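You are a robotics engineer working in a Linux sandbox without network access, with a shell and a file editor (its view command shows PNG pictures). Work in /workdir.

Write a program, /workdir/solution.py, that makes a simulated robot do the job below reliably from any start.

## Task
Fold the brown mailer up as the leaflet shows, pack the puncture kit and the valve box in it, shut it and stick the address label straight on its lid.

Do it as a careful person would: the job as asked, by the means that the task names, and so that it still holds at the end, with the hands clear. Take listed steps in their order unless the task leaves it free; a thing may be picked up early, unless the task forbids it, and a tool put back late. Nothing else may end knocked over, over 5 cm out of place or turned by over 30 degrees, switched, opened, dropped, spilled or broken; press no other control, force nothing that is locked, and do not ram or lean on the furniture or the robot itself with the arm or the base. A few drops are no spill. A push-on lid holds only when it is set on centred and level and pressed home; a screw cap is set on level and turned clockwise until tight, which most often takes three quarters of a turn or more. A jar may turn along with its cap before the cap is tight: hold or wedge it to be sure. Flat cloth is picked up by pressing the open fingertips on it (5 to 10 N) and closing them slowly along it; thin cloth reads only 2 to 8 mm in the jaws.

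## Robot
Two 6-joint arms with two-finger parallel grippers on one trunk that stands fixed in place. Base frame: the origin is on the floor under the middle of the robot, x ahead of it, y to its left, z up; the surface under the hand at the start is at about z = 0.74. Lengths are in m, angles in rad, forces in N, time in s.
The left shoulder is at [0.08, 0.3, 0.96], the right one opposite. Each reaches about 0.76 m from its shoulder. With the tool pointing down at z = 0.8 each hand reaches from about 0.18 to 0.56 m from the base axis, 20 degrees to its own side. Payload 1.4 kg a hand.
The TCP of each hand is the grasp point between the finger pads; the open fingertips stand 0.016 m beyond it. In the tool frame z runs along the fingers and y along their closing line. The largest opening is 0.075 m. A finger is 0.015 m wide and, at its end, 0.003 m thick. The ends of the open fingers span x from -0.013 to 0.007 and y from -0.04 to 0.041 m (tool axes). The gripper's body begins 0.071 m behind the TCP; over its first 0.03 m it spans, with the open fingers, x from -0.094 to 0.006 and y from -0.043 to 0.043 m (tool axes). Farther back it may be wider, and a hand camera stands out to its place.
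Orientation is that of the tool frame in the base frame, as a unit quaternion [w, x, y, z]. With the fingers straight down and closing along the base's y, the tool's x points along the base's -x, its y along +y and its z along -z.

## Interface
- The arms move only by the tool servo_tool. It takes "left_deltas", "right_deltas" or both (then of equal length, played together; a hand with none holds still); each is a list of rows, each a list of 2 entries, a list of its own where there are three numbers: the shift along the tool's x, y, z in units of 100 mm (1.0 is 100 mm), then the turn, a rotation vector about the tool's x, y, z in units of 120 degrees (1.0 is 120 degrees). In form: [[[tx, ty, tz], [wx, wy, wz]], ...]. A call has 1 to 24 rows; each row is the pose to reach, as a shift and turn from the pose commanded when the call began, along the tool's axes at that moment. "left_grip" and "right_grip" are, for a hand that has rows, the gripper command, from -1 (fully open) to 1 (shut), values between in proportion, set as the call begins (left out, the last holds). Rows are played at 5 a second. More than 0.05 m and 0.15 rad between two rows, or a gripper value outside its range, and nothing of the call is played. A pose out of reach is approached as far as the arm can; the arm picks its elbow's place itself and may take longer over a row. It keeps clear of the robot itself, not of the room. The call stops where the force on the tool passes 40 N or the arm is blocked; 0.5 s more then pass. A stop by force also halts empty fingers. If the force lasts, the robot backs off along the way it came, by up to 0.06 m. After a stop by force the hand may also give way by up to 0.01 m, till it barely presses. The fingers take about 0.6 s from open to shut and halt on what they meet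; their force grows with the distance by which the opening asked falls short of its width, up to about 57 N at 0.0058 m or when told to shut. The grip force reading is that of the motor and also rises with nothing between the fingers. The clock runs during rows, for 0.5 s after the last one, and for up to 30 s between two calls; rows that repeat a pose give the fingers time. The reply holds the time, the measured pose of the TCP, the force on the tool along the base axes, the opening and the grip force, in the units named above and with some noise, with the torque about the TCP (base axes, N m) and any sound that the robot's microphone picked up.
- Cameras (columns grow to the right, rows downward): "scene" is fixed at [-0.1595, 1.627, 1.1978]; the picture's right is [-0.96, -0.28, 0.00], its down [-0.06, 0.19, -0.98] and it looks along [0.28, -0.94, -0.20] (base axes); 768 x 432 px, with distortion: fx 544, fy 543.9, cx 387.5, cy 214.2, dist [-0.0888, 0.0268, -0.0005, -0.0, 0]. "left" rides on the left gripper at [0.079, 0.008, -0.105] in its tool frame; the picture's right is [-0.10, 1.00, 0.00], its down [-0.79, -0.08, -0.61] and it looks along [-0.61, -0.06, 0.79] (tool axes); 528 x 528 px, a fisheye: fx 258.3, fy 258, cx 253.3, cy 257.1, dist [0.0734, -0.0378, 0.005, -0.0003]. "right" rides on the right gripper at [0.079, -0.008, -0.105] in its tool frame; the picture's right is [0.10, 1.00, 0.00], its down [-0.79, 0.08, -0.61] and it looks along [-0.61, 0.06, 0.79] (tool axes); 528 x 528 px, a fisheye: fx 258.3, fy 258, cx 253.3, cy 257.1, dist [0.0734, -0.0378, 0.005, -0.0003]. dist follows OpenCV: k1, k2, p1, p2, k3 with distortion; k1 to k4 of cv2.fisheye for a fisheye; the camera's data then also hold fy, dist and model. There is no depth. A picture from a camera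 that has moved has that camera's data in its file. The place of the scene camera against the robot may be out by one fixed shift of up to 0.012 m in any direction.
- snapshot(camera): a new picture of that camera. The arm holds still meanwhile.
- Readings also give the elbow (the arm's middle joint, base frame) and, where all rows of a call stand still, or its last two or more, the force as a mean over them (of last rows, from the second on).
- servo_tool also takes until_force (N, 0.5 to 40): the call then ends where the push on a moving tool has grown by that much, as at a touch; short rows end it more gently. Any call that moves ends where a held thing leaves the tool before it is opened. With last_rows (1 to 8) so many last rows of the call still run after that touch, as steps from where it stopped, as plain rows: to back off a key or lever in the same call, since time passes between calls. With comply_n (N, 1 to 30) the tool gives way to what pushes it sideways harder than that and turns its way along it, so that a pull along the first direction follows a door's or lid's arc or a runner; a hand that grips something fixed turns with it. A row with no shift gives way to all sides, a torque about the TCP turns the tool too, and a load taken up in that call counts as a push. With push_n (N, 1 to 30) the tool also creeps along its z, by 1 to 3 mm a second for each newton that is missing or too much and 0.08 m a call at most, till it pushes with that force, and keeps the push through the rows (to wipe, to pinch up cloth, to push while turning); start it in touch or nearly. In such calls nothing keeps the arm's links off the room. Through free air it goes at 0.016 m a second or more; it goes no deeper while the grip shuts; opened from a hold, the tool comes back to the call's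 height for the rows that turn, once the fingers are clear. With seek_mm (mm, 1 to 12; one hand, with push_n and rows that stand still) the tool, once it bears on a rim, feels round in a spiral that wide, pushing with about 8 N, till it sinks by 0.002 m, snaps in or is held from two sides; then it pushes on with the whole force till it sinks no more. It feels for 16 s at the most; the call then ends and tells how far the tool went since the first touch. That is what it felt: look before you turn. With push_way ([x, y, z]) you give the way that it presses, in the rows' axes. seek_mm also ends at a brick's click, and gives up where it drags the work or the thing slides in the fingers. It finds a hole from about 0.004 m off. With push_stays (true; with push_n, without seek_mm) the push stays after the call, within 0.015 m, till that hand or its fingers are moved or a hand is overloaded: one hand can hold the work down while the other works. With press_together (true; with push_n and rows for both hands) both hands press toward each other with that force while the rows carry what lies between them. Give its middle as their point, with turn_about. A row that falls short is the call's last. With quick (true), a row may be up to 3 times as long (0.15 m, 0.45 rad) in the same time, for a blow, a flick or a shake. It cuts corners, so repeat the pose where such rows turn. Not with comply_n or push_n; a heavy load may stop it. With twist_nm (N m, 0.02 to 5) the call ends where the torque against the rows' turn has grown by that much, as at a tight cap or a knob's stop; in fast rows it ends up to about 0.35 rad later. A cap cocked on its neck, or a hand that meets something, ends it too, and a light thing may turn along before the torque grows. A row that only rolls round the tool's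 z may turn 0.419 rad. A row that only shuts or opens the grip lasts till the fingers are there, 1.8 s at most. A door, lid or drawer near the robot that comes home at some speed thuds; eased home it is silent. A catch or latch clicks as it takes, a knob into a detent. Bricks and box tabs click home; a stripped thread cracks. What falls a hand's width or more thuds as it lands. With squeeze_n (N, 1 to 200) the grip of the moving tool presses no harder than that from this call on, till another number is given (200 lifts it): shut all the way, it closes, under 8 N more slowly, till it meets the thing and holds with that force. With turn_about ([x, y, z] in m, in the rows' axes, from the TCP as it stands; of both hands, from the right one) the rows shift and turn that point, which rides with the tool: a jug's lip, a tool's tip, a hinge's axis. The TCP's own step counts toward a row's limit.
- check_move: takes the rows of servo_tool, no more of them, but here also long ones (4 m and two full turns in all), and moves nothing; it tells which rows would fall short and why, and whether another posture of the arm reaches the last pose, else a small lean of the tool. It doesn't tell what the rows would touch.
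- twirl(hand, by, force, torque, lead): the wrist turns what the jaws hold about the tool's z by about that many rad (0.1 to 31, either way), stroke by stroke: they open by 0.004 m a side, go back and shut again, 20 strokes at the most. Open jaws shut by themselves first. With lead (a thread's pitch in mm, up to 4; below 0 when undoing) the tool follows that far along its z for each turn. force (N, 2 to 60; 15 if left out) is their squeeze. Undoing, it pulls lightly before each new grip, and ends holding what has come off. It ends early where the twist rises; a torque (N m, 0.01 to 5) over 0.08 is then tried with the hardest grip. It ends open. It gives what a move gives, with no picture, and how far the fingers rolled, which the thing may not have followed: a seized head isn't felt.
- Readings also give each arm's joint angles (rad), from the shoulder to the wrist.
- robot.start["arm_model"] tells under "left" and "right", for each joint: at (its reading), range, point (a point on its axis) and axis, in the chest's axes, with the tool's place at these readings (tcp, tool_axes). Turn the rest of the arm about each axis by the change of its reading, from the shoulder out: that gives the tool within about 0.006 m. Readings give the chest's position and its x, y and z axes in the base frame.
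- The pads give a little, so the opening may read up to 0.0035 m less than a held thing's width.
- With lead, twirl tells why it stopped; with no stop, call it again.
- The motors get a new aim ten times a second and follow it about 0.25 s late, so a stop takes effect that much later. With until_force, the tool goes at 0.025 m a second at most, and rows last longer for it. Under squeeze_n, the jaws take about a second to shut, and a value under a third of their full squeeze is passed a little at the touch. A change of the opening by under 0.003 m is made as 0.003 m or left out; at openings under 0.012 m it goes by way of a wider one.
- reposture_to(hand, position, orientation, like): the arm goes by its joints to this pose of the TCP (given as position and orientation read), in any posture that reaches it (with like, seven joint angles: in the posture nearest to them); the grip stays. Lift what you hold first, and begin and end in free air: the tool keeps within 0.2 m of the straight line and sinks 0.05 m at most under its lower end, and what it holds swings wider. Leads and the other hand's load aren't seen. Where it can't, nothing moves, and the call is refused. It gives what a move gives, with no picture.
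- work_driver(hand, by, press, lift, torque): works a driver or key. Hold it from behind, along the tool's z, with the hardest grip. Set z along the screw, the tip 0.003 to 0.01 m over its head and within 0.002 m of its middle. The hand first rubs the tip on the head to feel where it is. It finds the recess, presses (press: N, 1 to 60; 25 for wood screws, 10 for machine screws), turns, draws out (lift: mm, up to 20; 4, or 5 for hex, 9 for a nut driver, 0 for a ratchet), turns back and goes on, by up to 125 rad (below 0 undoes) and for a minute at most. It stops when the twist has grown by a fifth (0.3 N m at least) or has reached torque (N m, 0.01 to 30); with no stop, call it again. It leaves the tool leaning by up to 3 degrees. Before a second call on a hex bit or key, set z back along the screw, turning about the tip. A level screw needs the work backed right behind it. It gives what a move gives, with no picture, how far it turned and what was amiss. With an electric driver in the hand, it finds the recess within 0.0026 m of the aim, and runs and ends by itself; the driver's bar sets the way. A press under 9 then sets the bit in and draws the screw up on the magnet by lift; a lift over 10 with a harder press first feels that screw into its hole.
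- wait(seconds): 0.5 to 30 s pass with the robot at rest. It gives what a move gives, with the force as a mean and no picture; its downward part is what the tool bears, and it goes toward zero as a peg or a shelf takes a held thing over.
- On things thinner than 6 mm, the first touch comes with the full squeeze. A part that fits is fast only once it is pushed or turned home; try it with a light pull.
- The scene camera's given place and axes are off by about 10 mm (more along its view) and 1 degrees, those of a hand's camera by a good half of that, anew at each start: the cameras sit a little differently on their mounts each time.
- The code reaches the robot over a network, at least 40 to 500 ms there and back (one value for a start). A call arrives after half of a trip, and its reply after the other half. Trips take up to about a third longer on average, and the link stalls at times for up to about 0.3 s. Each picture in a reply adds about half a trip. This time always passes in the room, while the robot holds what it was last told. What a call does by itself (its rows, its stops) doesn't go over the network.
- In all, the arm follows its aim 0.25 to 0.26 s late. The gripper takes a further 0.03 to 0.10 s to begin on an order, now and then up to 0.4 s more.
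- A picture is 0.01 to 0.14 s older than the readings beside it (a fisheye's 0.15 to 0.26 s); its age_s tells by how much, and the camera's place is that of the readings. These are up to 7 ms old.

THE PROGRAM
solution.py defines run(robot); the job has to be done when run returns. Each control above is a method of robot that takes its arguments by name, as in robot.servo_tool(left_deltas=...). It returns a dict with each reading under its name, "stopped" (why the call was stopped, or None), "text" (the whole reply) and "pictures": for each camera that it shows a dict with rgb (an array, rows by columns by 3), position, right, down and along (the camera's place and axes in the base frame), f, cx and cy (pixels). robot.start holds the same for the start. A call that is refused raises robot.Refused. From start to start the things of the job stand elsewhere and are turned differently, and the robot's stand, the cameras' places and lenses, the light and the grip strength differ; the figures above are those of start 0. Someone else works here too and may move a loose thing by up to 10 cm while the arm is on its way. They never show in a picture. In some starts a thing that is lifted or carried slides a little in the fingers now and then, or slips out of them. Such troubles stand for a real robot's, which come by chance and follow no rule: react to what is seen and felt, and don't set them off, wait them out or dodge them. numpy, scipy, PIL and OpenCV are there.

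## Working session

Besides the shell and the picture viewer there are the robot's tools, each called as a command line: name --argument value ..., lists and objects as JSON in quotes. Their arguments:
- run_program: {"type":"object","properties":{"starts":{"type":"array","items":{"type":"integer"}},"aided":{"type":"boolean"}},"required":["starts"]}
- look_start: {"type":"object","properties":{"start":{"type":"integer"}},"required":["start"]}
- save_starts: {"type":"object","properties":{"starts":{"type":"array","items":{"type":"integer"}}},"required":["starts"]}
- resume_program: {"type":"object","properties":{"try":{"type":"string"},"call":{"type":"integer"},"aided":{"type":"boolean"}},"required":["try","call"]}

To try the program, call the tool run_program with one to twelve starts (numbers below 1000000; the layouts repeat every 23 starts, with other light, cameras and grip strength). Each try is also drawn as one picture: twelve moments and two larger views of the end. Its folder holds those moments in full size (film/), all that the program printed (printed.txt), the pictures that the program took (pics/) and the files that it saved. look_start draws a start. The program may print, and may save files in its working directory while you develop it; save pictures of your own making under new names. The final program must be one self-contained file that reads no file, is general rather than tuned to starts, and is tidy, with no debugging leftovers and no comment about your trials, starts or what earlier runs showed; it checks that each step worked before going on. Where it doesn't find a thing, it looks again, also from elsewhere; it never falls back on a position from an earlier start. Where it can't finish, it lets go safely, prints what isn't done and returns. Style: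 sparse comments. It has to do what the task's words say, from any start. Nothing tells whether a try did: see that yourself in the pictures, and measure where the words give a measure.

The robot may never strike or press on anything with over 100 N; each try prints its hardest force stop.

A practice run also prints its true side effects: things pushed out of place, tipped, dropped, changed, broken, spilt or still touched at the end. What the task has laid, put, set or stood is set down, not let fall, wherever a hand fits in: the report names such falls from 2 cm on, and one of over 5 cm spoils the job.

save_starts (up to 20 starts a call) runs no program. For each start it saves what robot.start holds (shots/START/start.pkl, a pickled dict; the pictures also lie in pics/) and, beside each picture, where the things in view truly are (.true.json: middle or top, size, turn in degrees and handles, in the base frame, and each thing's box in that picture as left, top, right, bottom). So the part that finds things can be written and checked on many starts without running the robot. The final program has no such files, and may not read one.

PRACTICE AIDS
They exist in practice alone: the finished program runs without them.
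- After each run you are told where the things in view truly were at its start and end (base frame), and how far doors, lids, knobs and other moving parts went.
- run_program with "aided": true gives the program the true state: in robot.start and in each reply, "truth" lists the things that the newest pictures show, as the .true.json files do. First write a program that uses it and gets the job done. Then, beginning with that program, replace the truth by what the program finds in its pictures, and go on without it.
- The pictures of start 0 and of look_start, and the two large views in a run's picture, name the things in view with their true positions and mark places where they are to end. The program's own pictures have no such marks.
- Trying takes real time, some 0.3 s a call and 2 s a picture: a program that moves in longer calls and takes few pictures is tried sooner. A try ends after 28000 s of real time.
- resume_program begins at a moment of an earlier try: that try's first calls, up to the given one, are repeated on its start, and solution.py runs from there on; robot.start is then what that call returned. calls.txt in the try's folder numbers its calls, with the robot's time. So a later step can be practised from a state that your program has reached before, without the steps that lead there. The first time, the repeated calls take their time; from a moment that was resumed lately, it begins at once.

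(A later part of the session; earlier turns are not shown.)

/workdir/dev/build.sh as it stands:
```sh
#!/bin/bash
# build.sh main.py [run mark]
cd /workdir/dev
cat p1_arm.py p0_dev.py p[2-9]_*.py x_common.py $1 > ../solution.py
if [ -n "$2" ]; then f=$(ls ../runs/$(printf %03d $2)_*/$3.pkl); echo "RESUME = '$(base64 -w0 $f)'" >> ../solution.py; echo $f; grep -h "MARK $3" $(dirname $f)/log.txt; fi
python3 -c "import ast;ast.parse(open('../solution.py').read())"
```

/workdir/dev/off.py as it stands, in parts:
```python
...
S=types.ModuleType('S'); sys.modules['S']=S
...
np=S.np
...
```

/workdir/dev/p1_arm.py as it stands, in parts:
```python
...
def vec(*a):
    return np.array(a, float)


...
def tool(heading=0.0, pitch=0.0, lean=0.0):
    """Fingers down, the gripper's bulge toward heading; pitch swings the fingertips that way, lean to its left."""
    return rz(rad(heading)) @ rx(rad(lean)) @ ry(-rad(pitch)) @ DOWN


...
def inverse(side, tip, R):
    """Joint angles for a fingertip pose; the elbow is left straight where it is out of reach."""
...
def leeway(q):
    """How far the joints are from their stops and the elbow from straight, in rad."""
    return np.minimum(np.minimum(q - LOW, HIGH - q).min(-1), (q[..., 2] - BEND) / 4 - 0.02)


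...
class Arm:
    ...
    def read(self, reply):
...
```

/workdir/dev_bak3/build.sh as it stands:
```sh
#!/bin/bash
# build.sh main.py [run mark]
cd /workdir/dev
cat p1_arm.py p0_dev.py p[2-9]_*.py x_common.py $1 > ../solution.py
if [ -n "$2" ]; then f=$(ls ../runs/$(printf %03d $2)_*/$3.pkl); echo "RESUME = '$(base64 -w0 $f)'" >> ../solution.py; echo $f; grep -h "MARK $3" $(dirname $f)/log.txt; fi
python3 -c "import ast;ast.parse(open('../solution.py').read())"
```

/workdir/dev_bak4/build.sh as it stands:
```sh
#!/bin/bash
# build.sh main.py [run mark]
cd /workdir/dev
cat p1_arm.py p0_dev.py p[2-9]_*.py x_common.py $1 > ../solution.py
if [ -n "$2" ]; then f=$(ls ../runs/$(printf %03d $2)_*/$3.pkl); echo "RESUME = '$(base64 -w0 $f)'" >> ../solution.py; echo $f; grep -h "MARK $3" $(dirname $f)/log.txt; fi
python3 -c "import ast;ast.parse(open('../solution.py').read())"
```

```bash
cd /workdir/dev && sed -n 330,610p p5_steps.py
```

```text
        """The inner finger behind the side's end: the edge bears on the finger till the fingertip bears on the card."""
        slopes = np.cumsum((outer, top, inner))
        edge = vec(83.2, CARD / 2) + polar(slopes) @ (55.1, 6.8, 53.5) + CARD / 2 * polar(slopes[-1] - 90)
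        slope = max(slopes[-1], 99 - lean)
        point = edge - np.interp(slope, (140, 230), (13, 10)) * polar(slope) + np.interp(slope, (100, 230), (2.5, 0)) * polar(slope - 90)
        return way.key(*point, lean, gap, force * polar(slope + 90), -1)

    def do(self, job, arm, way, seat):
        holder = job.room.other(arm)
        job.approach(arm, self.under(way)[0])
        job.follow(arm, self.under(way)[1:2], 0.02)
        job.follow(holder, [self.hold.at(seat, job.state, lift=24)], 0.04, 1)
        job.follow(arm, self.under(way)[2:], 0.02)
        job.follow(holder, [self.hold.at(seat, job.state, press=press) for press in (0, 12)], 0.03, 1)
        for mark in self.RISE + self.OVER:
            job.follow(arm, [self.at(way, *mark)], 0.05)
        job.follow(arm, [way.key(75, 11, 0, 28, finger=0)], 0.02)
        for force, u in ((18, 77), (30, 79)):
            job.squeeze(arm, force)
            job.follow(arm, [way.key(u, 14, 0, 10, finger=0)], 0.02, 1, rest=3)
        job.follow(arm, [way.key(79, 14, 0, 10, (0, -press), 0) for press in (20, 20, 0)], 0.02, 1)
        job.unclasp(arm, 28)
        job.leave(arm, 60 * MM * UP)


class Seat(Step):
    """The fingertips, set across a rolled wall's top, press its tabs home."""

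    def __init__(self, state, end):
        self.name, self.x = "top" + end, 79 if end == "_r" else -79
        ways = [tool(heading, pitch, lean) for heading, pitch, lean in product((0, 180), (-8, 0, 8), range(-40, 41, 10))]
        keys = stacked([stacked([self.at(R, 72), self.at(R, 58, 22)]) for R in ways])
        self.offer(ways, keys, [state] * 2, np.minimum(2 * from_card(hand_balls(*keys[:3]), [state], skip=3).min(1), ENOUGH)
                   - 0.01 * (1 + keys.R[:, 0, 2, 2]))

    def at(self, R, z, force=0):
        return Key(vec(self.x, -8, z) * MM, R, 0.0, wrench(-force * UP))

    def do(self, job, arm, way, seat):
        job.approach(arm, self.at(way, 70))
        job.follow(arm, [self.at(way, 58, force) for force in (0, 20)], 0.02, rest=3)
        job.leave(arm)


class Move(Step):
    """A small box is taken by its long sides and set down at one of the spots (centre, axes, cost), given in the mailer's frame."""

    def __init__(self, state, name, block, spots, pitches=(-15, 0, 15, 30)):
        self.name, self.block = name, block
        self.lying = self.spot(state, *block.centre[:2], block.yaw)
        ways = list(product(spots, (0, 180), pitches, (0, -12)))
        keys = stacked([stacked([self.at_start(way, 50), self.at_start(way), self.at_end(way, 70), self.at_end(way, wider=8)]) for way in ways])
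        room = 6 * MM + 2 * from_card(hand_balls(*keys[:3]), [state], skip=3).min(1)
        self.offer(ways, keys, [state] * 4, np.minimum(room, 0.03) - [way[0][2] - 1e-4 * way[3] for way in ways], len(ways))

    @staticmethod
    def spot(state, x, y, yaw, cost=0):
        return rz(-state[2]) @ vec(x - state[0], y - state[1], 8 * MM), rz(yaw - state[2]), cost

    def key(self, way, centre, R, gap, push=0):
        pitch, along = way[2:]
        return Key(centre + R @ vec(along, 0, 6 * np.sin(rad(abs(pitch))) - 6) * MM, R @ tool(0, pitch), gap, wrench(-push * UP))

    def at_start(self, way, lift=0):
        return self.key(way, self.lying[0] + lift * MM * UP, self.lying[1] @ rz(rad(way[1])), WIDE)

    def at_end(self, way, lift=0, wider=0, push=0):
        centre, R, _ = way[0]
        return self.key(way, centre + lift * MM * (UP - R[:, 0] / 5), R, 2 * self.block.half[1] + wider * MM, push)

    def best(self, room, pose):
        del room.blocks[self.name]
        plan = super().best(room, pose)
        room.blocks[self.name] = self.block
        return plan

    def do(self, job, arm, way, seat):
        job.approach(arm, self.at_start(way, 50))
        job.eyes.view(arm)
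        job.follow(arm, [self.at_start(way)], 0.05)
        job.body.settle(arm)
        job.squeeze(arm, 9)
        job.eyes.view(arm)
        del job.room.blocks[self.name]
        job.follow(arm, [self.at_start(way, 90)], 0.06, 1)
        job.room.go(arm, *placed(self.at_end(way, 85), job.state))
        job.body.settle(arm)
        job.look(arm)
        job.follow(arm, [self.at_end(way, 65)], 0.04, 1)
        job.body.settle(arm)
        job.follow(arm, [self.at_end(way, 10), self.at_end(way, push=2)], 0.04, 1)
        job.eyes.view(arm)
        job.unclasp(arm, arm.gap / MM + 9)
        job.follow(arm, [self.at_end(way, 80, 9)], 0.05)
        job.eyes.view(arm)


def pack(state, name, block, side):
    """Into one half of the mailer, the hand leaning off the side wall and the lid."""
    return Move(state, name, block, [(vec(32 * side, 4, 15) * MM, rz(np.pi / 2) @ rx(rad(-10 * side)), 0)], (20, 25, 30, 35))


class Crease(Pinch):
    """The tuck flap is pinched and swung forward, bearing down on the lid to keep the mailer in place."""

    def __init__(self, state, angle=92):
        self.name, self.wall, self.squeeze = "tuck", None, 30
        self.marks = [(deg(state[2 + INDEX["lid"]]) * (1 - t) - 8 * t, deg(state[2 + INDEX["tuck"]]) * (1 - t) + angle * t) for t in np.linspace(0, 1, 6)]
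        ways = list(product([(x, 256) for x in (-20, 0, 20)], (1, -1), range(-40, 41, 10)))
        states = [state] + [bent(state, lid=lid, tuck=tuck) for lid, tuck in self.marks[1::2]]
        keys = stacked([stacked([self.at(way, state, 40, 36)] + [self.at(way, s, press=4) for s in states[1:]]) for way in ways])
        centres = hand_balls(*keys[:3])
        room = np.min([from_card(centres[:, k], [s], ["tuck"], skip=3) for k, s in enumerate(states)], 0)
        self.offer(ways, keys, states, 2 * room - 1e-4 * np.abs([way[2] for way in ways]))

    def do(self, job, arm, way, seat):
        self.grip(job, arm, way)
        states = [bent(job.state, lid=lid, tuck=tuck) for lid, tuck in self.marks]
        for state in states:
            job.follow(arm, [self.at(way, state, press=4)], 0.05, 1)
        job.dwell(3)
        job.eyes.expect(6, lid=0, tuck=spring_back(self.marks[-1][1]) + 6)
        job.follow(arm, [self.at(way, state, press=4) for state in (states[-2], job.state)], 0.05, 1)
        self.release(job, arm, way)


class Prop(Hold):
    """A fingertip stands behind the back wall."""

    def __init__(self, states, x):
        ways = [Key(vec(x, 63 + np.abs(R[1, :2]) @ (6, 3), z) * MM, R, 0.0, SLACK) for z in (25, 40) for R in TILTS]
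        keys = pick(stacked(ways), (slice(None), None))
        self.offer(ways, keys, states, 8 * MM + 2 * from_card(hand_balls(*keys[:3]), states, skip=3)[:, 0], len(ways))

    def take(self, job, arm, seat):
        job.approach(arm, seat._replace(tip=seat.tip + vec(0, 10 * MM, 0)))
        job.follow(arm, [seat._replace(push=wrench((0, -0.5, 0)))], 0.015)
        job.eyes.moved()

    def release(self, job, arm, seat):
        job.follow(arm, [seat._replace(tip=seat.tip + vec(0, 12 * MM, 0))], 0.04)


class Shut(Step):
    """With the jaws astride the lid's end, one fingertip turns the tuck flap in; then the other presses the lid home."""
    # Lid and tuck flap angles; the hand's lean; the force, outward and up.
    MARKS = ((12, 72, 0, 0.5, -1.5), (24, 85, 0, -1, -2.7), (32, 100, 0, -2, -3.3), (40, 114, 0, -2.8, -3), (50, 118, 7, -3.2, -3),
             (60, 117, 16, -3.5, -3), (68, 115, 23, -3.5, -3), (75, 112, 25, -3, -3))
    name, GAP = "lid", 48

    def __init__(self, state, side):
        ways, self.start = sides(-90, (40 * side,), range(-30, 41, 10)), deg(state[2 + np.array([INDEX["lid"], INDEX["tuck"]])])
        marks = [(*self.start, 0), self.MARKS[3], self.MARKS[-1]]
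        states = [bent(state, lid=mark[0], tuck=mark[1]) for mark in marks]
        keys = stacked([stacked([self.at(way, *mark) for mark in marks]) for way in ways])
        self.offer(ways, keys, states, ENOUGH - 1e-4 * np.abs([way.pitch for way in ways]))
        self.hold = Prop(states, 55 * side)

    def at(self, way, lid, tuck, lean, *push, off=0):
        slope = 90 - lid - tuck
        point = vec(-61.5, 56.5) + 119.7 * polar(90 - lid) + 34 * polar(slope) + (CARD / 2 + off) * polar(slope + 90)
        return way.key(*point, lean, self.GAP, push or (0, 0))

    def on_lid(self, way, lid, lean, gap, force, along=72):
        return way.key(*vec(-61.5, 56.5) + along * polar(90 - lid) + CARD / 2 * polar(180 - lid), lean, gap, (0, -force), -1)

    def do(self, job, arm, way, seat):
        job.approach(arm, self.at(way, *self.start, 0, off=14))
        job.follow(arm, [self.at(way, *self.start, 0)], 0.02)
        for mark in self.MARKS:
            job.follow(arm, [self.at(way, *mark)], 0.04)
            peek()
        job.follow(arm, [self.on_lid(way, 76, 0, self.GAP, 4)], 0.03)
        job.unclasp(arm, 72)
        job.follow(arm, [self.on_lid(way, 80, 0, 72, 4)], 0.03)
        peek()
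        job.follow(arm, [self.on_lid(way, 91, 0, 72, 8)], 0.03)
        peek()
        job.dwell(10)
        job.leave(arm, 60 * MM * UP)
        job.eyes.expect(lid=90, tuck=90)
        job.eyes.view(arm)


TOP = 58


class Dab(Step):
    """Both fingertips press on the shut lid, at one place after another."""
    name = "dab"

    def __init__(self, state, points, force, gap):
        self.points, self.force, self.gap = points, force, gap
        ways = [tool(heading, pitch) for heading, pitch in product((90, -90), (-15, 0, 15, 30))]
        keys = stacked([stacked([self.at(R, points[0], 25), self.at(R, points[-1], 0, force)]) for R in ways])
        self.offer(ways, keys, [state] * 2, ENOUGH - 0.01 * (1 + keys.R[:, 0, 2, 2]))

    def at(self, R, point, lift, force=0):
        return stylus((*point, TOP + lift), R, -force * UP)._replace(gap=self.gap * MM)

    def do(self, job, arm, way, seat):
        job.approach(arm, self.at(way, self.points[0], 25))
        for point in self.points:
            job.follow(arm, [self.at(way, point, lift, force) for lift, force in ((9, 0), (0, 0), (0, self.force))], 0.03, rest=3)
            job.follow(arm, [self.at(way, point, lift) for lift in (0, 9)], 0.04)
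            peek()  # DEV
        job.leave(arm)


class Label(Step):
    """The label's free end is lifted on one finger and pinched; it is peeled off and laid down from its far end."""
    name, ACROSS, FAR, FREE = "label", 18, -58.5, 96

    def __init__(self, state, label):
        self.label, self.state = label, state
        ways = list(product(sides(-90, (0,), (-30, -20, -10, 0, 10, 20, 30)), (22, 30), (35, 45)))
        keys = stacked([stacked([self.at_feeder(way, 55, 63, 36), self.at_feeder(way, 0, 190), self.at_lid(way, 55), self.at_lid(way, 8)]) for way in ways])
        self.offer(ways, keys, [state] * 4, ENOUGH + 1e-4 * np.array([lean + laying - 75 - abs(side.pitch) for side, lean, laying in ways]))
        self.hold = Press([state], [(self.ACROSS + x, y) for x in (-20, 0) for y in (5, 20)], 10, TOP)

    def at_feeder(self, way, u, z, gap=0):
        key, turn = way[0].key(u, z, way[1], gap), rz(self.label.yaw - self.state[2])
        origin = rz(-self.state[2]) @ (self.label.centre - vec(*self.state[:2], TABLE)) - 0.075 * UP
        return key._replace(tip=origin + turn @ key.tip, R=turn @ key.R)

    def at_lid(self, way, slope, lift=0, back=0, gap=0):
        """The hand with the label's far end on the lid and its chord at this slope."""
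        bend = rad(90 - way[2] - slope)
        u, z = vec(self.FAR + back, TOP + lift) + self.FREE * (1 - 0.09 * bend ** 2) * polar(slope)
        key = way[0].key(u, z, way[2], gap)
        return key._replace(tip=key.tip + vec(self.ACROSS * MM, 0, 0))

    def best(self, room, pose):
        feeder = room.blocks.pop("feeder")
        plan = super().best(room, pose)
        room.blocks["feeder"] = feeder
        return plan

    def see(self, job, arm):
        view = job.eyes.view(arm)
        share = self.label.trace(view, np.log(view.light + 30), 0.2, height_sd=4 * MM)
        log("  label", share, self.label.centre * 1e3, deg(self.label.yaw))  # DEV

    def take(self, job, arm, way):
        self.state = job.state
        job.room.go(arm, *placed(self.at_feeder(way, 68, 110, 36), self.state), 36 * MM)
        self.see(job, arm)
        job.follow(arm, [self.at_feeder(way, 66, 85, 36)], 0.03)
        job.body.settle(arm)
        self.see(job, arm)
        job.follow(arm, [self.at_feeder(way, 63, 66, 36), self.at_feeder(way, 55, 63, 36)], 0.02)
        job.body.settle(arm, within=MM)
        job.follow(arm, [self.at_feeder(way, 50, 70, 36), self.at_feeder(way, 44, 84, 36)], 0.02)
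        job.squeeze(arm, 10)
        job.follow(arm, [self.at_feeder(way, u, z) for u, z in ((28, 105), (15, 135), (0, 165), (0, 190))], 0.04, 1)
        peek(); log(TRUTH["address label"])  # DEV

    def lay(self, job, arm, way):
        slope = 90 - way[2] + 8
        job.follow(arm, [self.at_lid(way, slope, 40)], 0.08, 1)
        job.body.settle(arm)
        job.look(arm)
        job.follow(arm, [self.at_lid(way, slope, 8)], 0.03, 1)
        job.body.settle(arm, within=MM)
        peek(); peek("left"); log(TRUTH["address label"])  # DEV
        for a in (slope, 45, 35, 25, 15, 8):
            job.follow(arm, [self.at_lid(way, a)], 0.03, 1)
            peek(); peek("left"); log(TRUTH["address label"])  # DEV

    def let_go(self, job, arm, way):
        job.body.play({arm: [(*placed(self.at_lid(way, 8, gap=16), job.state),)]}, 0.02, {arm: 1 - 2 * 0.016 / WIDE}, rest=3, squeeze_n=200)
        for back in (8, 16, 24, 34, 50):
            job.follow(arm, [self.at_lid(way, 8, 0, back, 16)], 0.02)
            peek(); peek(arm.name); log(TRUTH["address label"])  # DEV
```

```bash
cd /workdir/dev && cat p6_job.py x_common.py e15.py e16.py e17.py off.py lg.sh pics.py
```

```text
# ---------------------------------------------------------------- the job

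class Job:
    def __init__(self, robot):
        self.body = Body(robot)
        self.eyes = Eyes(self.body)
        self.room = Room(self.body, self.eyes)

    @property
    def state(self):
        return self.eyes.x[:STATE].copy()

    def look(self, arm, reaches=(12, 8, 5, 3, 3)):
        view = self.eyes.view(arm)
        n = self.eyes.fit([view], reaches)
        report(self, n, [view])  # DEV
        return n

    def follow(self, arm, keys, speed, grip=None, **options):
        turn = rz(self.state[2])
        path = [(*placed(key, self.state), key.push @ turn.T) for key in keys]
        return self.body.play({arm: path}, speed, {arm: 1 - 2 * keys[0].gap / WIDE if grip is None else grip}, **options)

    def bear(self, arm, keys, speed=0.05, most=20):
        """Follow the keys against a resistance, pushing harder or softer than they say as it turns out to need."""
        extra = 0
        for key in keys:
            force = np.clip(norm(key.push[0]) + extra, 0.01, most)
            self.follow(arm, [key._replace(push=key.push * force / norm(key.push[0]))], speed)
            extra = force + np.clip(0.8 * arm.shortfall(unit(arm.push[0])), -3, 3) - norm(key.push[0])
            log("    bear %.1f" % force)  # DEV
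        return force

    def squeeze(self, arm, force):
        self.body.play({arm: [(*arm.aim, arm.push)]}, grips={arm: 1}, rest=8, squeeze_n=force)

    def unclasp(self, arm, gap):
        self.body.play({arm: [(*arm.aim, arm.push)]}, grips={arm: 1 - 2 * gap * MM / WIDE}, rest=3, squeeze_n=200)

    def dwell(self, seconds):
        self.body.take(self.body.robot.wait(seconds=seconds))

    def approach(self, arm, key):
        """Bring the hand to a key in free air, and set it right by a look from there."""
        self.room.go(arm, *placed(key, self.state), key.gap)
        self.body.settle(arm)
        self.look(arm)
        self.follow(arm, [key], 0.03)
        self.body.settle(arm)

    def park(self, arm):
        if norm(arm.aim[0] - self.room.home(arm)[0]) > 0.02:
            self.room.go(arm, *self.room.home(arm))
        if arm.adrift:
            self.body.resync(arm)

    def leave(self, arm, by=20 * MM * UP):
        tip, R = arm.aim
        self.body.play({arm: [(tip, R), (tip + by, R)]}, 0.05)
        self.eyes.moved(2 * MM, 1)

    def slide(self, goal, keys):
        """Slide the mailer under a fingertip of each hand."""
        arms, start = self.body.arms, self.state[:3]
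        self.park(arms[1])
        for arm, key in zip(arms, keys):
            self.approach(arm, slack(key)._replace(tip=key.tip + 10 * MM * UP))

        def both(poses, lift, press, speed):
            self.body.play({arm: [(tip + lift * UP, R, wrench(-press * UP)) for tip, R in zip(*placed(key, poses))]
                            for arm, key in zip(arms, keys)}, speed)

        both(start[None], 0, 0, 0.02)
        both(start[None], 0, 5, 0.02)
        both(between(start, goal, 12), 0, 5, 0.06)
        both(goal[None], 0, 0, 0.03)
        both(goal[None], 0.02, 0, 0.04)
        self.eyes.moved(8 * MM, 4, goal)
        self.eyes.fit([self.eyes.view(arm) for arm in arms], (30, 20, 12, 8, 5, 3, 3))
        report(self, 0)  # DEV
        log("  slid to", self.state[:2] * 1e3, deg(self.state[2]), "goal", goal[:2] * 1e3, deg(goal[2]))  # DEV

    def make_room(self, options, later):
        """Slide the mailer, if need be, to where the step can be done."""
        goal = None
        for _ in range(14):
            plan = options.best(self.room, self.state)
            floor = Floor(self.room, self.state)
            if plan.score > 0.8 * ENOUGH:
                break
            if goal is None or not np.isfinite(floor.cost[goal]):
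                hope, goal = floor.place_for(options, later)
                log("  place", plan.score, hope, floor.poses[goal, :2] * 1e3, deg(floor.poses[goal, 2]))  # DEV
            if goal is None or plan.score > hope - 3 * MM or travel(floor.start, floor.poses[goal]) < 0.008:
                break
            for most in (0.22, 0.14, 0.08, 0.04):
                stop = floor.next_stop(goal, most)
                score, keys = sliders(self.room, self.state, stop)
                if score > 0.012:
                    break
            log("  sliders", most, score, [k.tip * 1e3 for k in keys])  # DEV
            self.slide(stop, keys)
        return plan

    def carry(self, goal):
        """Drag the mailer by its front wall."""
        hold, poses, found = handle([self.state]), between(self.state[:3], goal, 8), []
        for arm in self.body.arms:
            ease = ease_at(self.room, arm, pick(hold.keys, (slice(None), slice(None), None)), poses)[0].min((1, 2))
            ease = np.minimum(np.minimum(ease, hold.merit), 0.03) - 1e-4 * np.abs([way[0][0] for way in hold.ways])
            found.append((ease.max(), arm.side, arm, hold.ways[ease.argmax()]))
        score, _, arm, way = max(found)
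        log("  carry", score, arm.name, way)  # DEV
        self.park(self.room.other(arm))
        hold.grip(self, arm, way)
        key, poses = hold.at(way, self.state, lift=5), between(self.state[:3], goal, 12)
        self.body.play({arm: list(zip(*placed(key, poses)))}, 0.06)
        self.eyes.moved(4 * MM, 3, poses[-1])
        hold.release(self, arm, way)
        self.look(arm, (20, 12, 8, 5, 3, 3))

    def perform(self, step, later=()):
        plan = step.best(self.room, self.state)
        log("PLAN", step.name, "%.1f" % (plan.score * 1e3), plan.arm.name, describe(step, plan))  # DEV
        holder = self.room.other(plan.arm)
        if step.hold:
            self.park(plan.arm)
            step.hold.take(self, holder, plan.seat)
        else:
            self.park(holder)
        step.do(self, *plan[1:])
        sync(self)  # DEV
        if step.hold:
            self.park(plan.arm)
            step.hold.release(self, holder, plan.seat)
        self.eyes.rocked = isinstance(step, Tilt)


RESUME = None
def tilt(R): return "b", np.round(-R[:, 2], 2).tolist(), "cam", np.round(R[:, 0], 2).tolist()
def describe(step, plan):
    def d(w):
        if w is None: return ""
        if isinstance(w, Key): return f"{np.round(w.tip * 1e3)} {hpl(w.R)}"
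        if isinstance(w, tuple) and len(w) == 4 and isinstance(w[0], tuple): return str(w[1:])
        if isinstance(w, np.ndarray): return str(hpl(w))
        if hasattr(w, "__dict__"): return str([v for k, v in vars(w).items() if np.isscalar(v)])
        return " ".join("%d/%d/%d" % hpl(R) for R in w[0].R) if isinstance(w[0], Key) else str(w)
    return d(plan.way) + " seat " + d(plan.seat)
def hpl(R):
    h, l, p = Rotation.from_matrix(R @ DOWN.T).as_euler("ZXY", degrees=True); return round(h), round(-p), round(l)
def overlay(J, view):
    im = np.clip(view.rgb[..., ::-1], 0, 255).astype(np.uint8); im = cv2.resize(im, None, fx=2, fy=2, interpolation=cv2.INTER_CUBIC)
    k, pts, pix, nor, beh = J.eyes.shape.edges(view)
    for p, b in zip(pix, beh): cv2.circle(im, (int(round(p[0] * 2 + 0.5)), int(round(p[1] * 2 + 0.5))), 1, (0, 255, 0) if b < 0 else (255, 128, 0), -1)
    tip, R = view.arm.pose
    for s in (1, -1):
        for x in (-6, 6):
            p = view.project(tip + R @ vec(x * MM, s * view.gap / 2, 0)); cv2.circle(im, (int(round(p[0] * 2 + 0.5)), int(round(p[1] * 2 + 0.5))), 2, (0, 0, 255), -1)
    return im[::-1, ::-1]
def report(job, n, views=()):
    for v in views: cv2.imwrite("ov_%03d_%s.jpg" % (CALLS[0], v.arm.name[0]), overlay(job, v))
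    x = job.eyes.x; t = true_pose() if "brown mailer" in TRUTH else x[:3]
    bad = {k: (round(job.eyes.angle(k)), round(TRUTH[k]["now"])) for k in NAMES[1:] if k in TRUTH and abs(job.eyes.angle(k) - TRUTH[k]["now"]) > 2.5}
    log("  fit", n, "off", (x[:2] - t[:2]) * 1e3, "%.1f" % ((deg(x[2] - t[2]) + 180) % 360 - 180), bad)
def sync(job):
    peek()
    job.eyes.expect(3, **{k: TRUTH[k]["now"] for k in NAMES[1:] if k in TRUTH and abs(job.eyes.angle(k) - TRUTH[k]["now"]) > 2})
    t = true_pose(); turn, shift = job.offset
    job.eyes.moved(2 * MM, 1, np.r_[(rz(turn) @ np.r_[t[:2], 0])[:2] + shift, t[2] + turn])
    log("  SYNC", {k: round(job.eyes.angle(k)) for k in NAMES[1:] if abs(job.eyes.angle(k)) > 2})
def peek(camera="scene"):
    B.robot.snapshot(camera=camera)
def mark(name):
    J.body.robot = None
    import sys, types
    m = sys.modules.setdefault(Job.__module__, types.ModuleType(Job.__module__))
    for k, v in list(globals().items()):
        if isinstance(v, type) and not hasattr(m, k): setattr(m, k, v)
    pickle.dump((CALLS[0], J, dict(TRUTH), dict(LASTT)), open(name + ".pkl", "wb"))
    J.body.robot = SPY
    print("mark", name, CALLS[0]); log("MARK", name, CALLS[0])
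def true_block(name):
    key, size = {"kit": ("puncture kit", (0.095, 0.05, 0.016)), "valves": ("valve box", (0.085, 0.045, 0.016))}[name]
    t = TRUTH[key]; turn, shift = J.offset
    J.room.blocks[name] = Block(*((rz(turn) @ vec(*t["centre"]))[:2] + shift), rad(t["yaw"]) + turn, size)
    return J.room.blocks[name]
def calibrate():
    E.moved(3 * MM, 1, true_pose())
    t = TRUTH["address label"]; TRUTH["label feeder"] = dict(centre=vec(*t["centre"]) + rz(rad(t["yaw"])) @ vec(0, 0.026, 0), yaw=t["yaw"])
    for name, key, size in (("feeder", "label feeder", (0.125, 0.125, 0.08)), ("kit", "puncture kit", (0.095, 0.05, 0.016)), ("valves", "valve box", (0.085, 0.045, 0.016))):
        if key in TRUTH:
            t = TRUTH[key]; J.room.blocks[name] = Block(*t["centre"][:2], rad(t["yaw"]), size)
    views = [E.view(a, B.robot.start['pictures'][a.name]) for a in B.arms]
    E.fit(views, (30, 22, 16, 10, 6, 4, 3))
    for a, o in ((B.right, B.left), (B.left, B.right)):
        s = a.side
        J.park(o)
        for d, h, p, l in (((0.03, 0.04, 0.17), -20, 5, 0), ((0.05, 0.08, 0.1), -70, 15, 0), ((0, 0.05, 0.09), 20, 20, -20), ((0, 0.02, 0.05), -40, 20, 0)):
            t = vec(*E.x[:2], TABLE) + vec(d[0], s * d[1], d[2]); Rt = tool(s * h, p, s * l)
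            while not a.reaches(t, Rt): t = t + 0.01 * unit(vec(0.25, s * 0.3, t[2]) - t)
            J.room.go(a, t, Rt, 0)
            J.look(a, (20, 14, 8, 5, 3, 3))
    t = true_pose(); turn = E.x[2] - t[2]; J.offset = turn, E.x[:2] - (rz(turn) @ np.r_[t[:2], 0])[:2]
def run(robot):
    global B, E, J, SPY
    SPY = Spy(robot)
    if RESUME:
        import base64, io
        class U(pickle.Unpickler):
            def find_class(s, m, n): return globals()[n] if n in globals() and not m.startswith("numpy") else super().find_class(m, n)
        CALLS[0], J, t, l = U(io.BytesIO(base64.b64decode(RESUME))).load()
        TRUTH.update(t); LASTT.update(l); J.body.robot = SPY
    else:
        J = Job(SPY)
    B, E = J.body, J.eyes
    try: main()
    finally: pickle.dump(REC, open('rec.pkl', 'wb'))
BASE = list(product((-45, -20, 0, 20, 45), (10, 35)))
FRONT = ["front", "front_ear_l", "front_ear_r"]
def tilt_(): return Tilt(J.state, "back", FRONT, [[(0, x, -108, 1.5), (30, x, -106, 1.5), (82, x, -100, 1.5)] for x in (-35, 35)], list(product((-50, -25, 0, 25, 50), (88, 98))), 20, 0.03, 4)
def front(): return Fold(J.state, "front", FRONT, [[(0, x, -108, 4), (60, x, -106, 4.5), (138, x, -103, 5)] for x in (-35, 35)], BASE, 24, 0.03, 4)
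def back(): return Fold(J.state, "back", ["back", "lid", "wing_l", "wing_r"], [[(30, s * 90, 168, 1.5), (60, s * 80, 160, 1.5), (95, s * 55, 135, 2), (125, s * 20, 105, 4), (146, s * 20, 105, 7)] for s in (-1, 1)], list(product((-115, 115), (-40, -15))), 14, dwell=25)
def ear(name): return Ear(J.state, name)
def prise(end): return Prise(J.state, "top" + end, 0 if end == "_r" else 180, 141.7, 56.9, (0,), 42)
def peel():
    t = TRUTH["address label"]; turn, shift = J.offset
    J.step = Label(J.state, Block(*((rz(turn) @ vec(*t["centre"]))[:2] + shift), rad(t["yaw"]) + turn, (0.076, 0.114, 0), 0.815))
    J.plan = p = J.step.best(J.room, J.state); log("PLAN label", p.score, p.arm.name, vars(p.way[0]), p.way[1:], describe(J.step, p._replace(way=None)))
    J.park(J.room.other(p.arm)); J.step.take(J, p.arm, p.way)
def lay():
    p = J.plan; J.room.go(J.room.other(p.arm), *placed(p.seat._replace(tip=p.seat.tip + vec(-0.09, 0, 0.05)), J.state), 0.075); J.step.lay(J, p.arm, p.way)
def letgo():
    p = J.plan; h = J.room.other(p.arm); J.step.hold.take(J, h, p.seat); J.step.let_go(J, p.arm, p.way); J.park(p.arm); J.step.hold.release(J, h, p.seat)
def main():
    if not RESUME: calibrate(); mark("cal")
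    todo = [("prised", lambda: Prise(J.state, "front", -90, 61.5, 55, (-60, -35, 35, 60), 28)), ("tilt", tilt_), ("front", front), ("back", back), ("carry", lambda: J.carry(vec(0.41, 0.08, rad(-88))))] + [(n, partial(ear, n)) for n in ("front_ear_l", "front_ear_r", "back_ear_l", "back_ear_r")]
    todo += [("stand", lambda: Pinch([J.state], "back_ear_r", [(110, 82), (118, 82)], wall="back"))]
    for end in ("_r", "_l"): todo += [("roll" + end, lambda end=end: Roll(J.state, end)), ("seat" + end, lambda end=end: Seat(J.state, end))]
    todo += [("reseat", lambda: Seat(J.state, "_l")), ("shift", lambda: Move(J.state, "kit", true_block("kit"), [Move.spot(J.state, 0.40, 0.27, 0)])), ("kit", lambda: pack(J.state, "kit", true_block("kit"), 1)), ("valves", lambda: pack(J.state, "valves", true_block("valves"), -1))]
    todo += [(n, lambda n=n: Wing(J.state, n)) for n in ("wing_r", "wing_l")]
    todo += [("tuck", lambda: Crease(J.state)), ("shut", lambda: Shut(J.state, 1))]
    todo += [("press", lambda: Dab(J.state, [(0, -45)], 10, 70)), ("peel", peel), ("lay", lay), ("letgo", letgo), ("dab", lambda: Dab(J.state, [(18, y) for y in (48, 29, 10, -10, -29, -48)], 8, 44))]
    J.n = getattr(J, "n", 0); E.rocked = J.n == 2
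    for name, make in todo[J.n:UPTO]:
        step = make()
        if step: J.perform(step)
        else: sync(J)
        J.n += 1; mark(name)
UPTO = 27
def lab():
    t = TRUTH["address label"]; turn, shift = J.offset
    return np.r_[(rz(turn) @ vec(*t["centre"]))[:2] + shift, rad(t["yaw"]) + turn]
def go(arm, keys, speed=0.03, grip=None, **o):
    pose, up = J.label.pose, (J.label.centre[2] - 0.815) * UP
    B.play({arm: [(*placed(k._replace(tip=k.tip + up), pose), k.push @ rz(pose[2]).T) for k in keys]}, speed, {arm: 1 - 2 * keys[0].gap / WIDE if grip is None else grip}, **o)
def see():
    v = E.view(B.right); m = J.label.trace(v, np.log(v.light + 30), 0.2, height_sd=4 * MM)
    log("  seen", m, (J.label.centre - [*lab()[:2], 0.815]) * 1e3, deg(J.label.yaw - lab()[2]))
def shots():
    peek("right"); peek("left"); log("   label", {k: v for k, v in TRUTH["address label"].items() if k not in ("name", "box", "size")})
def main():
    if not RESUME: calibrate(); mark("cal")
    arm, pose = B.right, lab()
    J.label = Block(*pose, (0.076, 0.114, 0), 0.815)
    best = None
    for h, p, l, d in product(range(0, 360, 20), (0, 20, 40), (-40, -20, 0, 20, 40), (0.2, 0.24)):
        R = tool(h, p, l); look = R @ unit(B.left.mount[1][:, 2] - 0.35 * B.left.mount[1][:, 1])
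        tip = vec(*pose[:2], 0.83) - rz(pose[2]) @ vec(0, 0.04, 0) - d * look - R @ B.left.mount[0]
        q = inverse(1, tip, R); c = balls(1, q, 0.075)
        if leeway(q) > 0.1 and (c[:, 2] - RADII).min() > 0.76 and J.room.free(c) > 0.03 and J.room.clearance(B.left, q, 0.075) > 0.01:
            s = look @ rz(pose[2])[:, 0] + 0.3 * R[2, 0]
            if best is None or s > best[0]: best = s, tip, R
    J.park(arm); J.room.go(B.left, *best[1:], 0.075)
    way = Side(-90, FLIP, 0, 0)
    k = lambda u, z, gap=36, lean=30: way.key(u, z, lean, gap)
    J.room.go(arm, *placed(k(68, 110), pose), 0.036); B.settle(arm); see()
    go(arm, [k(66, 85)]); B.settle(arm); see(); shots()
    go(arm, [k(55, 63)]); B.settle(arm, within=MM); see(); shots()
    mark("under")
    for u, z in ((50, 70), (46, 76), (44, 84)):
        go(arm, [k(u, z)]); shots()
    J.squeeze(arm, 5); shots()
    mark("held")
    for u, z in ((35, 105), (20, 135), (5, 165), (-10, 200), (-10, 230)):
        go(arm, [k(u, z, 0)], grip=1); shots()
    mark("up")
FLIP = 1
def main():
    views = [E.view(a, B.robot.start['pictures'][a.name]) for a in B.arms]
    for a in B.arms: J.park(a)
    for a in B.arms:
        s = a.side
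        for x, y, z, h, p in ((0.33, 0.33, 1.03, 0, 5), (0.42, 0.2, 1.04, -20, 30), (0.36, 0.05, 1.02, -35, 5)):
            J.room.go(a, vec(x, s * y, z), tool(s * h, p), WIDE, speed=0.2)
            views.append(E.view(a))
        J.park(a)
    B.robot.snapshot(camera="scene")
    B.robot = None
    import sys, types
    m = sys.modules.setdefault(Job.__module__, types.ModuleType(Job.__module__))
    for k, v in list(globals().items()):
        if isinstance(v, type) and not hasattr(m, k): setattr(m, k, v)
    for v in views: v.rgb = v.rgb.astype(np.float16); del v.light, v.brown
    pickle.dump((views, J, TRUTH), open("survey.pkl", "wb"))
# offline helpers: load solution as module with a fake robot
import pickle,sys,os,json,glob,time,types
os.chdir('/workdir/tmp')
S=types.ModuleType('S'); sys.modules['S']=S
exec(compile(open('/workdir/solution.py').read(),'solution.py','exec'),S.__dict__)
np=S.np
S.log=print
def truth(n):
    T={}
    for f in glob.glob(f'/workdir/shots/{n}/**/*.true.json',recursive=True):
        d=json.load(open(f))
        for t in (d if isinstance(d,list) else d['things']): T[t['name']]=t
    return T
def job(n,true=True):
    r=types.SimpleNamespace(start=pickle.load(open(f'/workdir/shots/{n}/start.pkl','rb')))
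    J=S.Job(r); T=truth(n)
    if true:
        t=T['address label']; T['label feeder']=dict(centre=np.array(t['centre'])+S.rz(np.radians(t['yaw']))@[0,0.026,0],yaw=t['yaw'])
        t=T['brown mailer']; J.eyes.moved(0.003,1,(t['centre'][0],t['centre'][1],np.radians(t['yaw'])))
        for name,key,size in (("feeder","label feeder",(0.125,0.125,0.08)),("kit","puncture kit",(0.095,0.05,0.016)),("valves","valve box",(0.085,0.045,0.016))):
            if key in T: J.room.blocks[name]=S.Block(*T[key]['centre'][:2],np.radians(T[key]['yaw']),size)
    return J,T
def why(J,arm,keys,st):
    q=S.inverse(arm.side,*S.placed(keys,st)); c=S.balls(arm.side,q,keys.gap)
    out={'lee':round(float(S.leeway(q).min()),2)}
    for n,d in [('shelf',S.SHELF.distance(c)-0.012),('table',np.where(np.arange(c.shape[-2])>=S.FINGERS,c[...,2]-S.TABLE,1))]+[(n,b.distance(c)) for n,b in J.room.blocks.items()]:
        d=d-S.RADII; i=np.unravel_index(d.argmin(),d.shape); 
        if d.min()<0.03: out[n]=(round(d.min()*1e3),tuple(map(int,i)))
    return out
def ckpt(run,name):
    import io
    class U(pickle.Unpickler):
        def find_class(s,m,n): return getattr(S,n) if hasattr(S,n) and not m.startswith('numpy') else super().find_class(m,n)
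    c,J,T,l=U(open(glob.glob(f'/workdir/runs/{run:03d}_*/{name}.pkl')[0],'rb')).load()
    S.J,S.B,S.E=J,J.body,J.eyes; S.TRUTH.update(T)
    return J
#!/bin/bash
# lg.sh [from-pattern] [max lines]
d=$(ls -d /workdir/runs/* | sort | tail -1); [ -n "$3" ] && d=$(ls -d /workdir/runs/$3*)
awk -v p="${1:-.}" '$0 ~ p {f=1} f' $d/log.txt | grep -v "^ *route\| snap [a-z]* $" | cut -c1-190 | sed 's/  */ /g' | head -${2:-80}
# pics.py run cam [crop x0,y0,x1,y1|-] [first] [last] [cols] [width]
import sys,glob,cv2,numpy as np,os
a=sys.argv[1:]+[None]*7
d=sorted(glob.glob('/workdir/runs/*'))[-1] if a[0]=='-' else glob.glob(f'/workdir/runs/{int(a[0]):03d}_*')[0]
fs=[f for f in sorted(glob.glob(d+'/pics/*.png'),key=lambda f:int(os.path.basename(f).split('_')[0])) if any(c in f for c in a[1].split(','))]
fs=fs[int(a[3] or 0):int(a[4]) if a[4] not in (None,'-') else None]; cols=int(a[5] or 5); W=int(a[6] or 310); ims=[]
for f in fs:
    im=cv2.imread(f)
    if 'scene' not in f: im=im[::-1,::-1]
    if a[2] not in (None,'-'): x0,y0,x1,y1=map(int,a[2].split(',')); im=im[y0:y1,x0:x1]
    im=cv2.resize(im,(W,W*im.shape[0]//im.shape[1]),interpolation=cv2.INTER_CUBIC if W>im.shape[1] else cv2.INTER_AREA); cv2.putText(im,os.path.basename(f)[:-4],(3,14),0,0.45,(0,255,255),1); ims.append(im)
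while len(ims)%cols: ims.append(ims[0]*0)
cv2.imwrite('/workdir/tmp/'+os.environ.get('O','a')+'.png',np.vstack([np.hstack(ims[i:i+cols]) for i in range(0,len(ims),cols)])); print(d,len(fs))
```

```bash
cd /workdir/dev && cat > /workdir/tmp/t1.py <<'EOF'
import cv2,numpy as np,glob
ims=[]
for n in (0,3,9,12):
    row=[]
    for c in ('left','right'):
        f=glob.glob(f'/workdir/shots/{n}/pics/*_{c}.png')[0]
        row.append(cv2.resize(cv2.imread(f)[::-1,::-1],(400,400)))
    ims.append(np.vstack(row))
cv2.imwrite('/workdir/tmp/a.png',np.hstack(ims))
EOF
python3 /workdir/tmp/t1.py; cat > /workdir/tmp/t2.py <<'EOF'
exec(open('/workdir/dev/off.py').read())
for x,y,z,h,p in ((0.33,0.33,1.0,0,5),(0.33,0.33,1.03,0,15),(0.42,0.2,1.04,-20,30),(0.36,0.05,1.0,-35,10),(0.36,0.05,1.0,-35,20),(0.40,0.08,1.0,-35,10),(0.42,0.12,1.0,-20,5),(0.45,0.3,1.0,0,5),(0.45,0.3,1.0,0,0),(0.48,0.2,1.0,-20,5),(0.48,0.2,1.03,-20,10)):
    q=S.inverse(1,S.vec(x,y,z),S.tool(h,p)); print(x,y,z,h,p,round(S.leeway(q),2),np.round(q,2).tolist())
EOF
python3 /workdir/tmp/t2.py
```

```text
0.33 0.33 1.0 0 5 0.15 [-0.1, 0.09, 1.58, 1.39, 1.56, -0.1]
0.33 0.33 1.03 0 15 0.2 [-0.11, -0.06, 1.61, 1.33, 1.54, -0.11]
0.42 0.2 1.04 -20 30 0.29 [0.26, 0.07, 1.5, 1.05, 1.53, -0.08]
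0.36 0.05 1.0 -35 10 0.1 [0.69, 0.5, 1.04, 1.43, 1.58, 0.08]
0.36 0.05 1.0 -35 20 0.26 [0.7, 0.29, 1.35, 1.16, 1.6, 0.08]
0.4 0.08 1.0 -35 10 0.06 [0.58, 0.58, 0.91, 1.48, 1.56, -0.04]
0.42 0.12 1.0 -20 5 -0.11 [0.46, 0.71, 0.7, 1.65, 1.58, 0.11]
0.45 0.3 1.0 0 5 -0.05 [-0.0, 0.62, 0.85, 1.59, 1.57, 0.0]
0.45 0.3 1.0 0 0 -0.25 [-0.0, 0.79, 0.57, 1.78, 1.57, 0.0]
0.48 0.2 1.0 -20 5 -0.31 [0.24, 0.97, 0.24, 1.85, 1.56, -0.11]
0.48 0.2 1.03 -20 10 -0.3 [0.24, 0.89, 0.24, 1.83, 1.55, -0.11]
```

View /workdir/tmp/a.png

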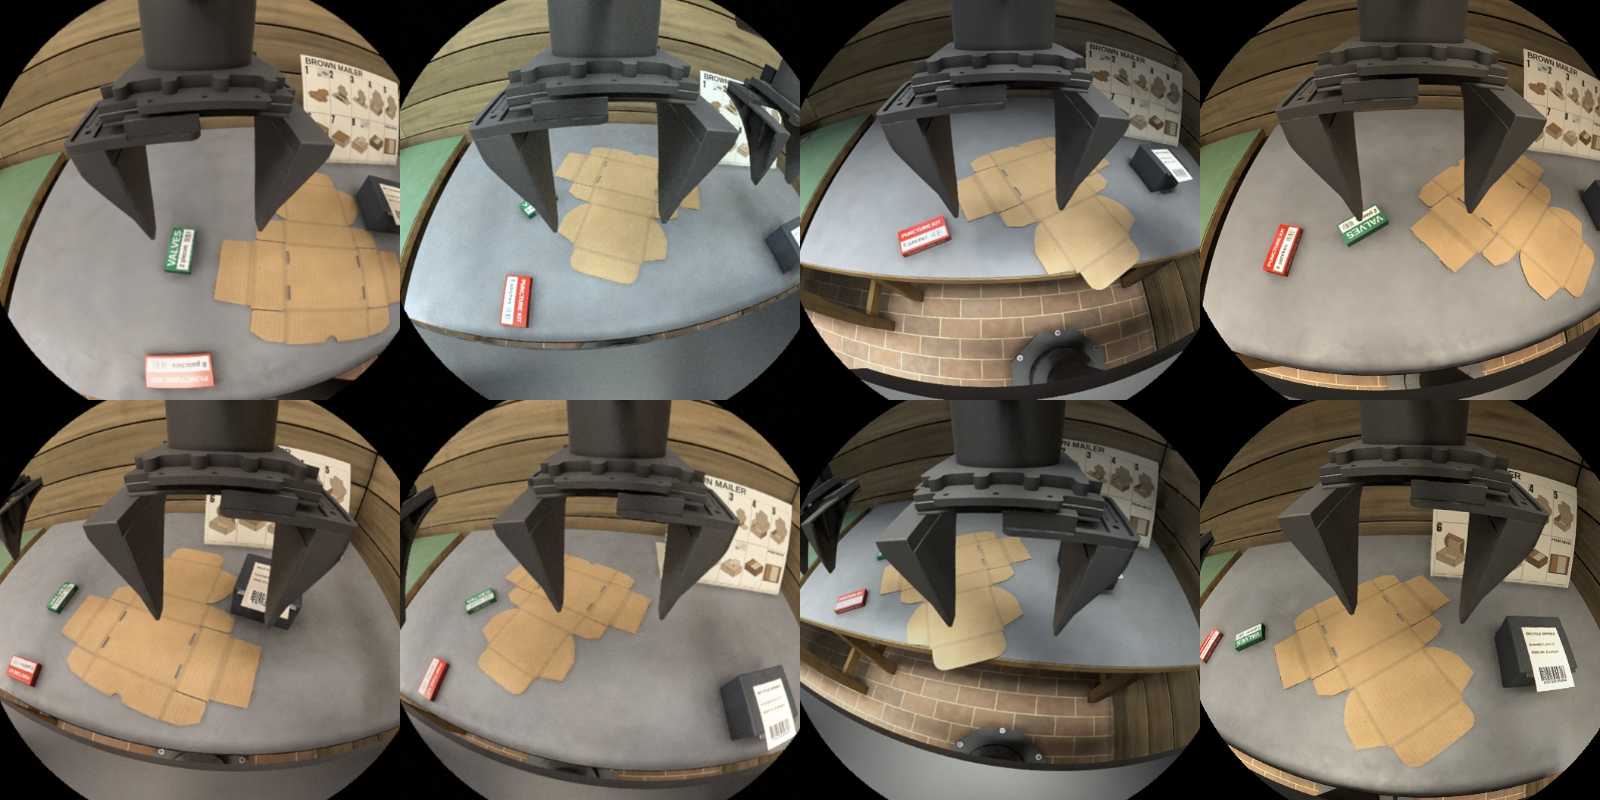

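```bash
cd /workdir/dev && sed -i 's/((0.33, 0.33, 1.03, 0, 5), (0.42, 0.2, 1.04, -20, 30), (0.36, 0.05, 1.02, -35, 5))/((0.33, 0.33, 1.03, 0, 15), (0.42, 0.2, 1.04, -20, 35), (0.36, 0.05, 1.0, -35, 20))/' e17.py && ./build.sh e17.py && echo ok
```

```text
ok
```

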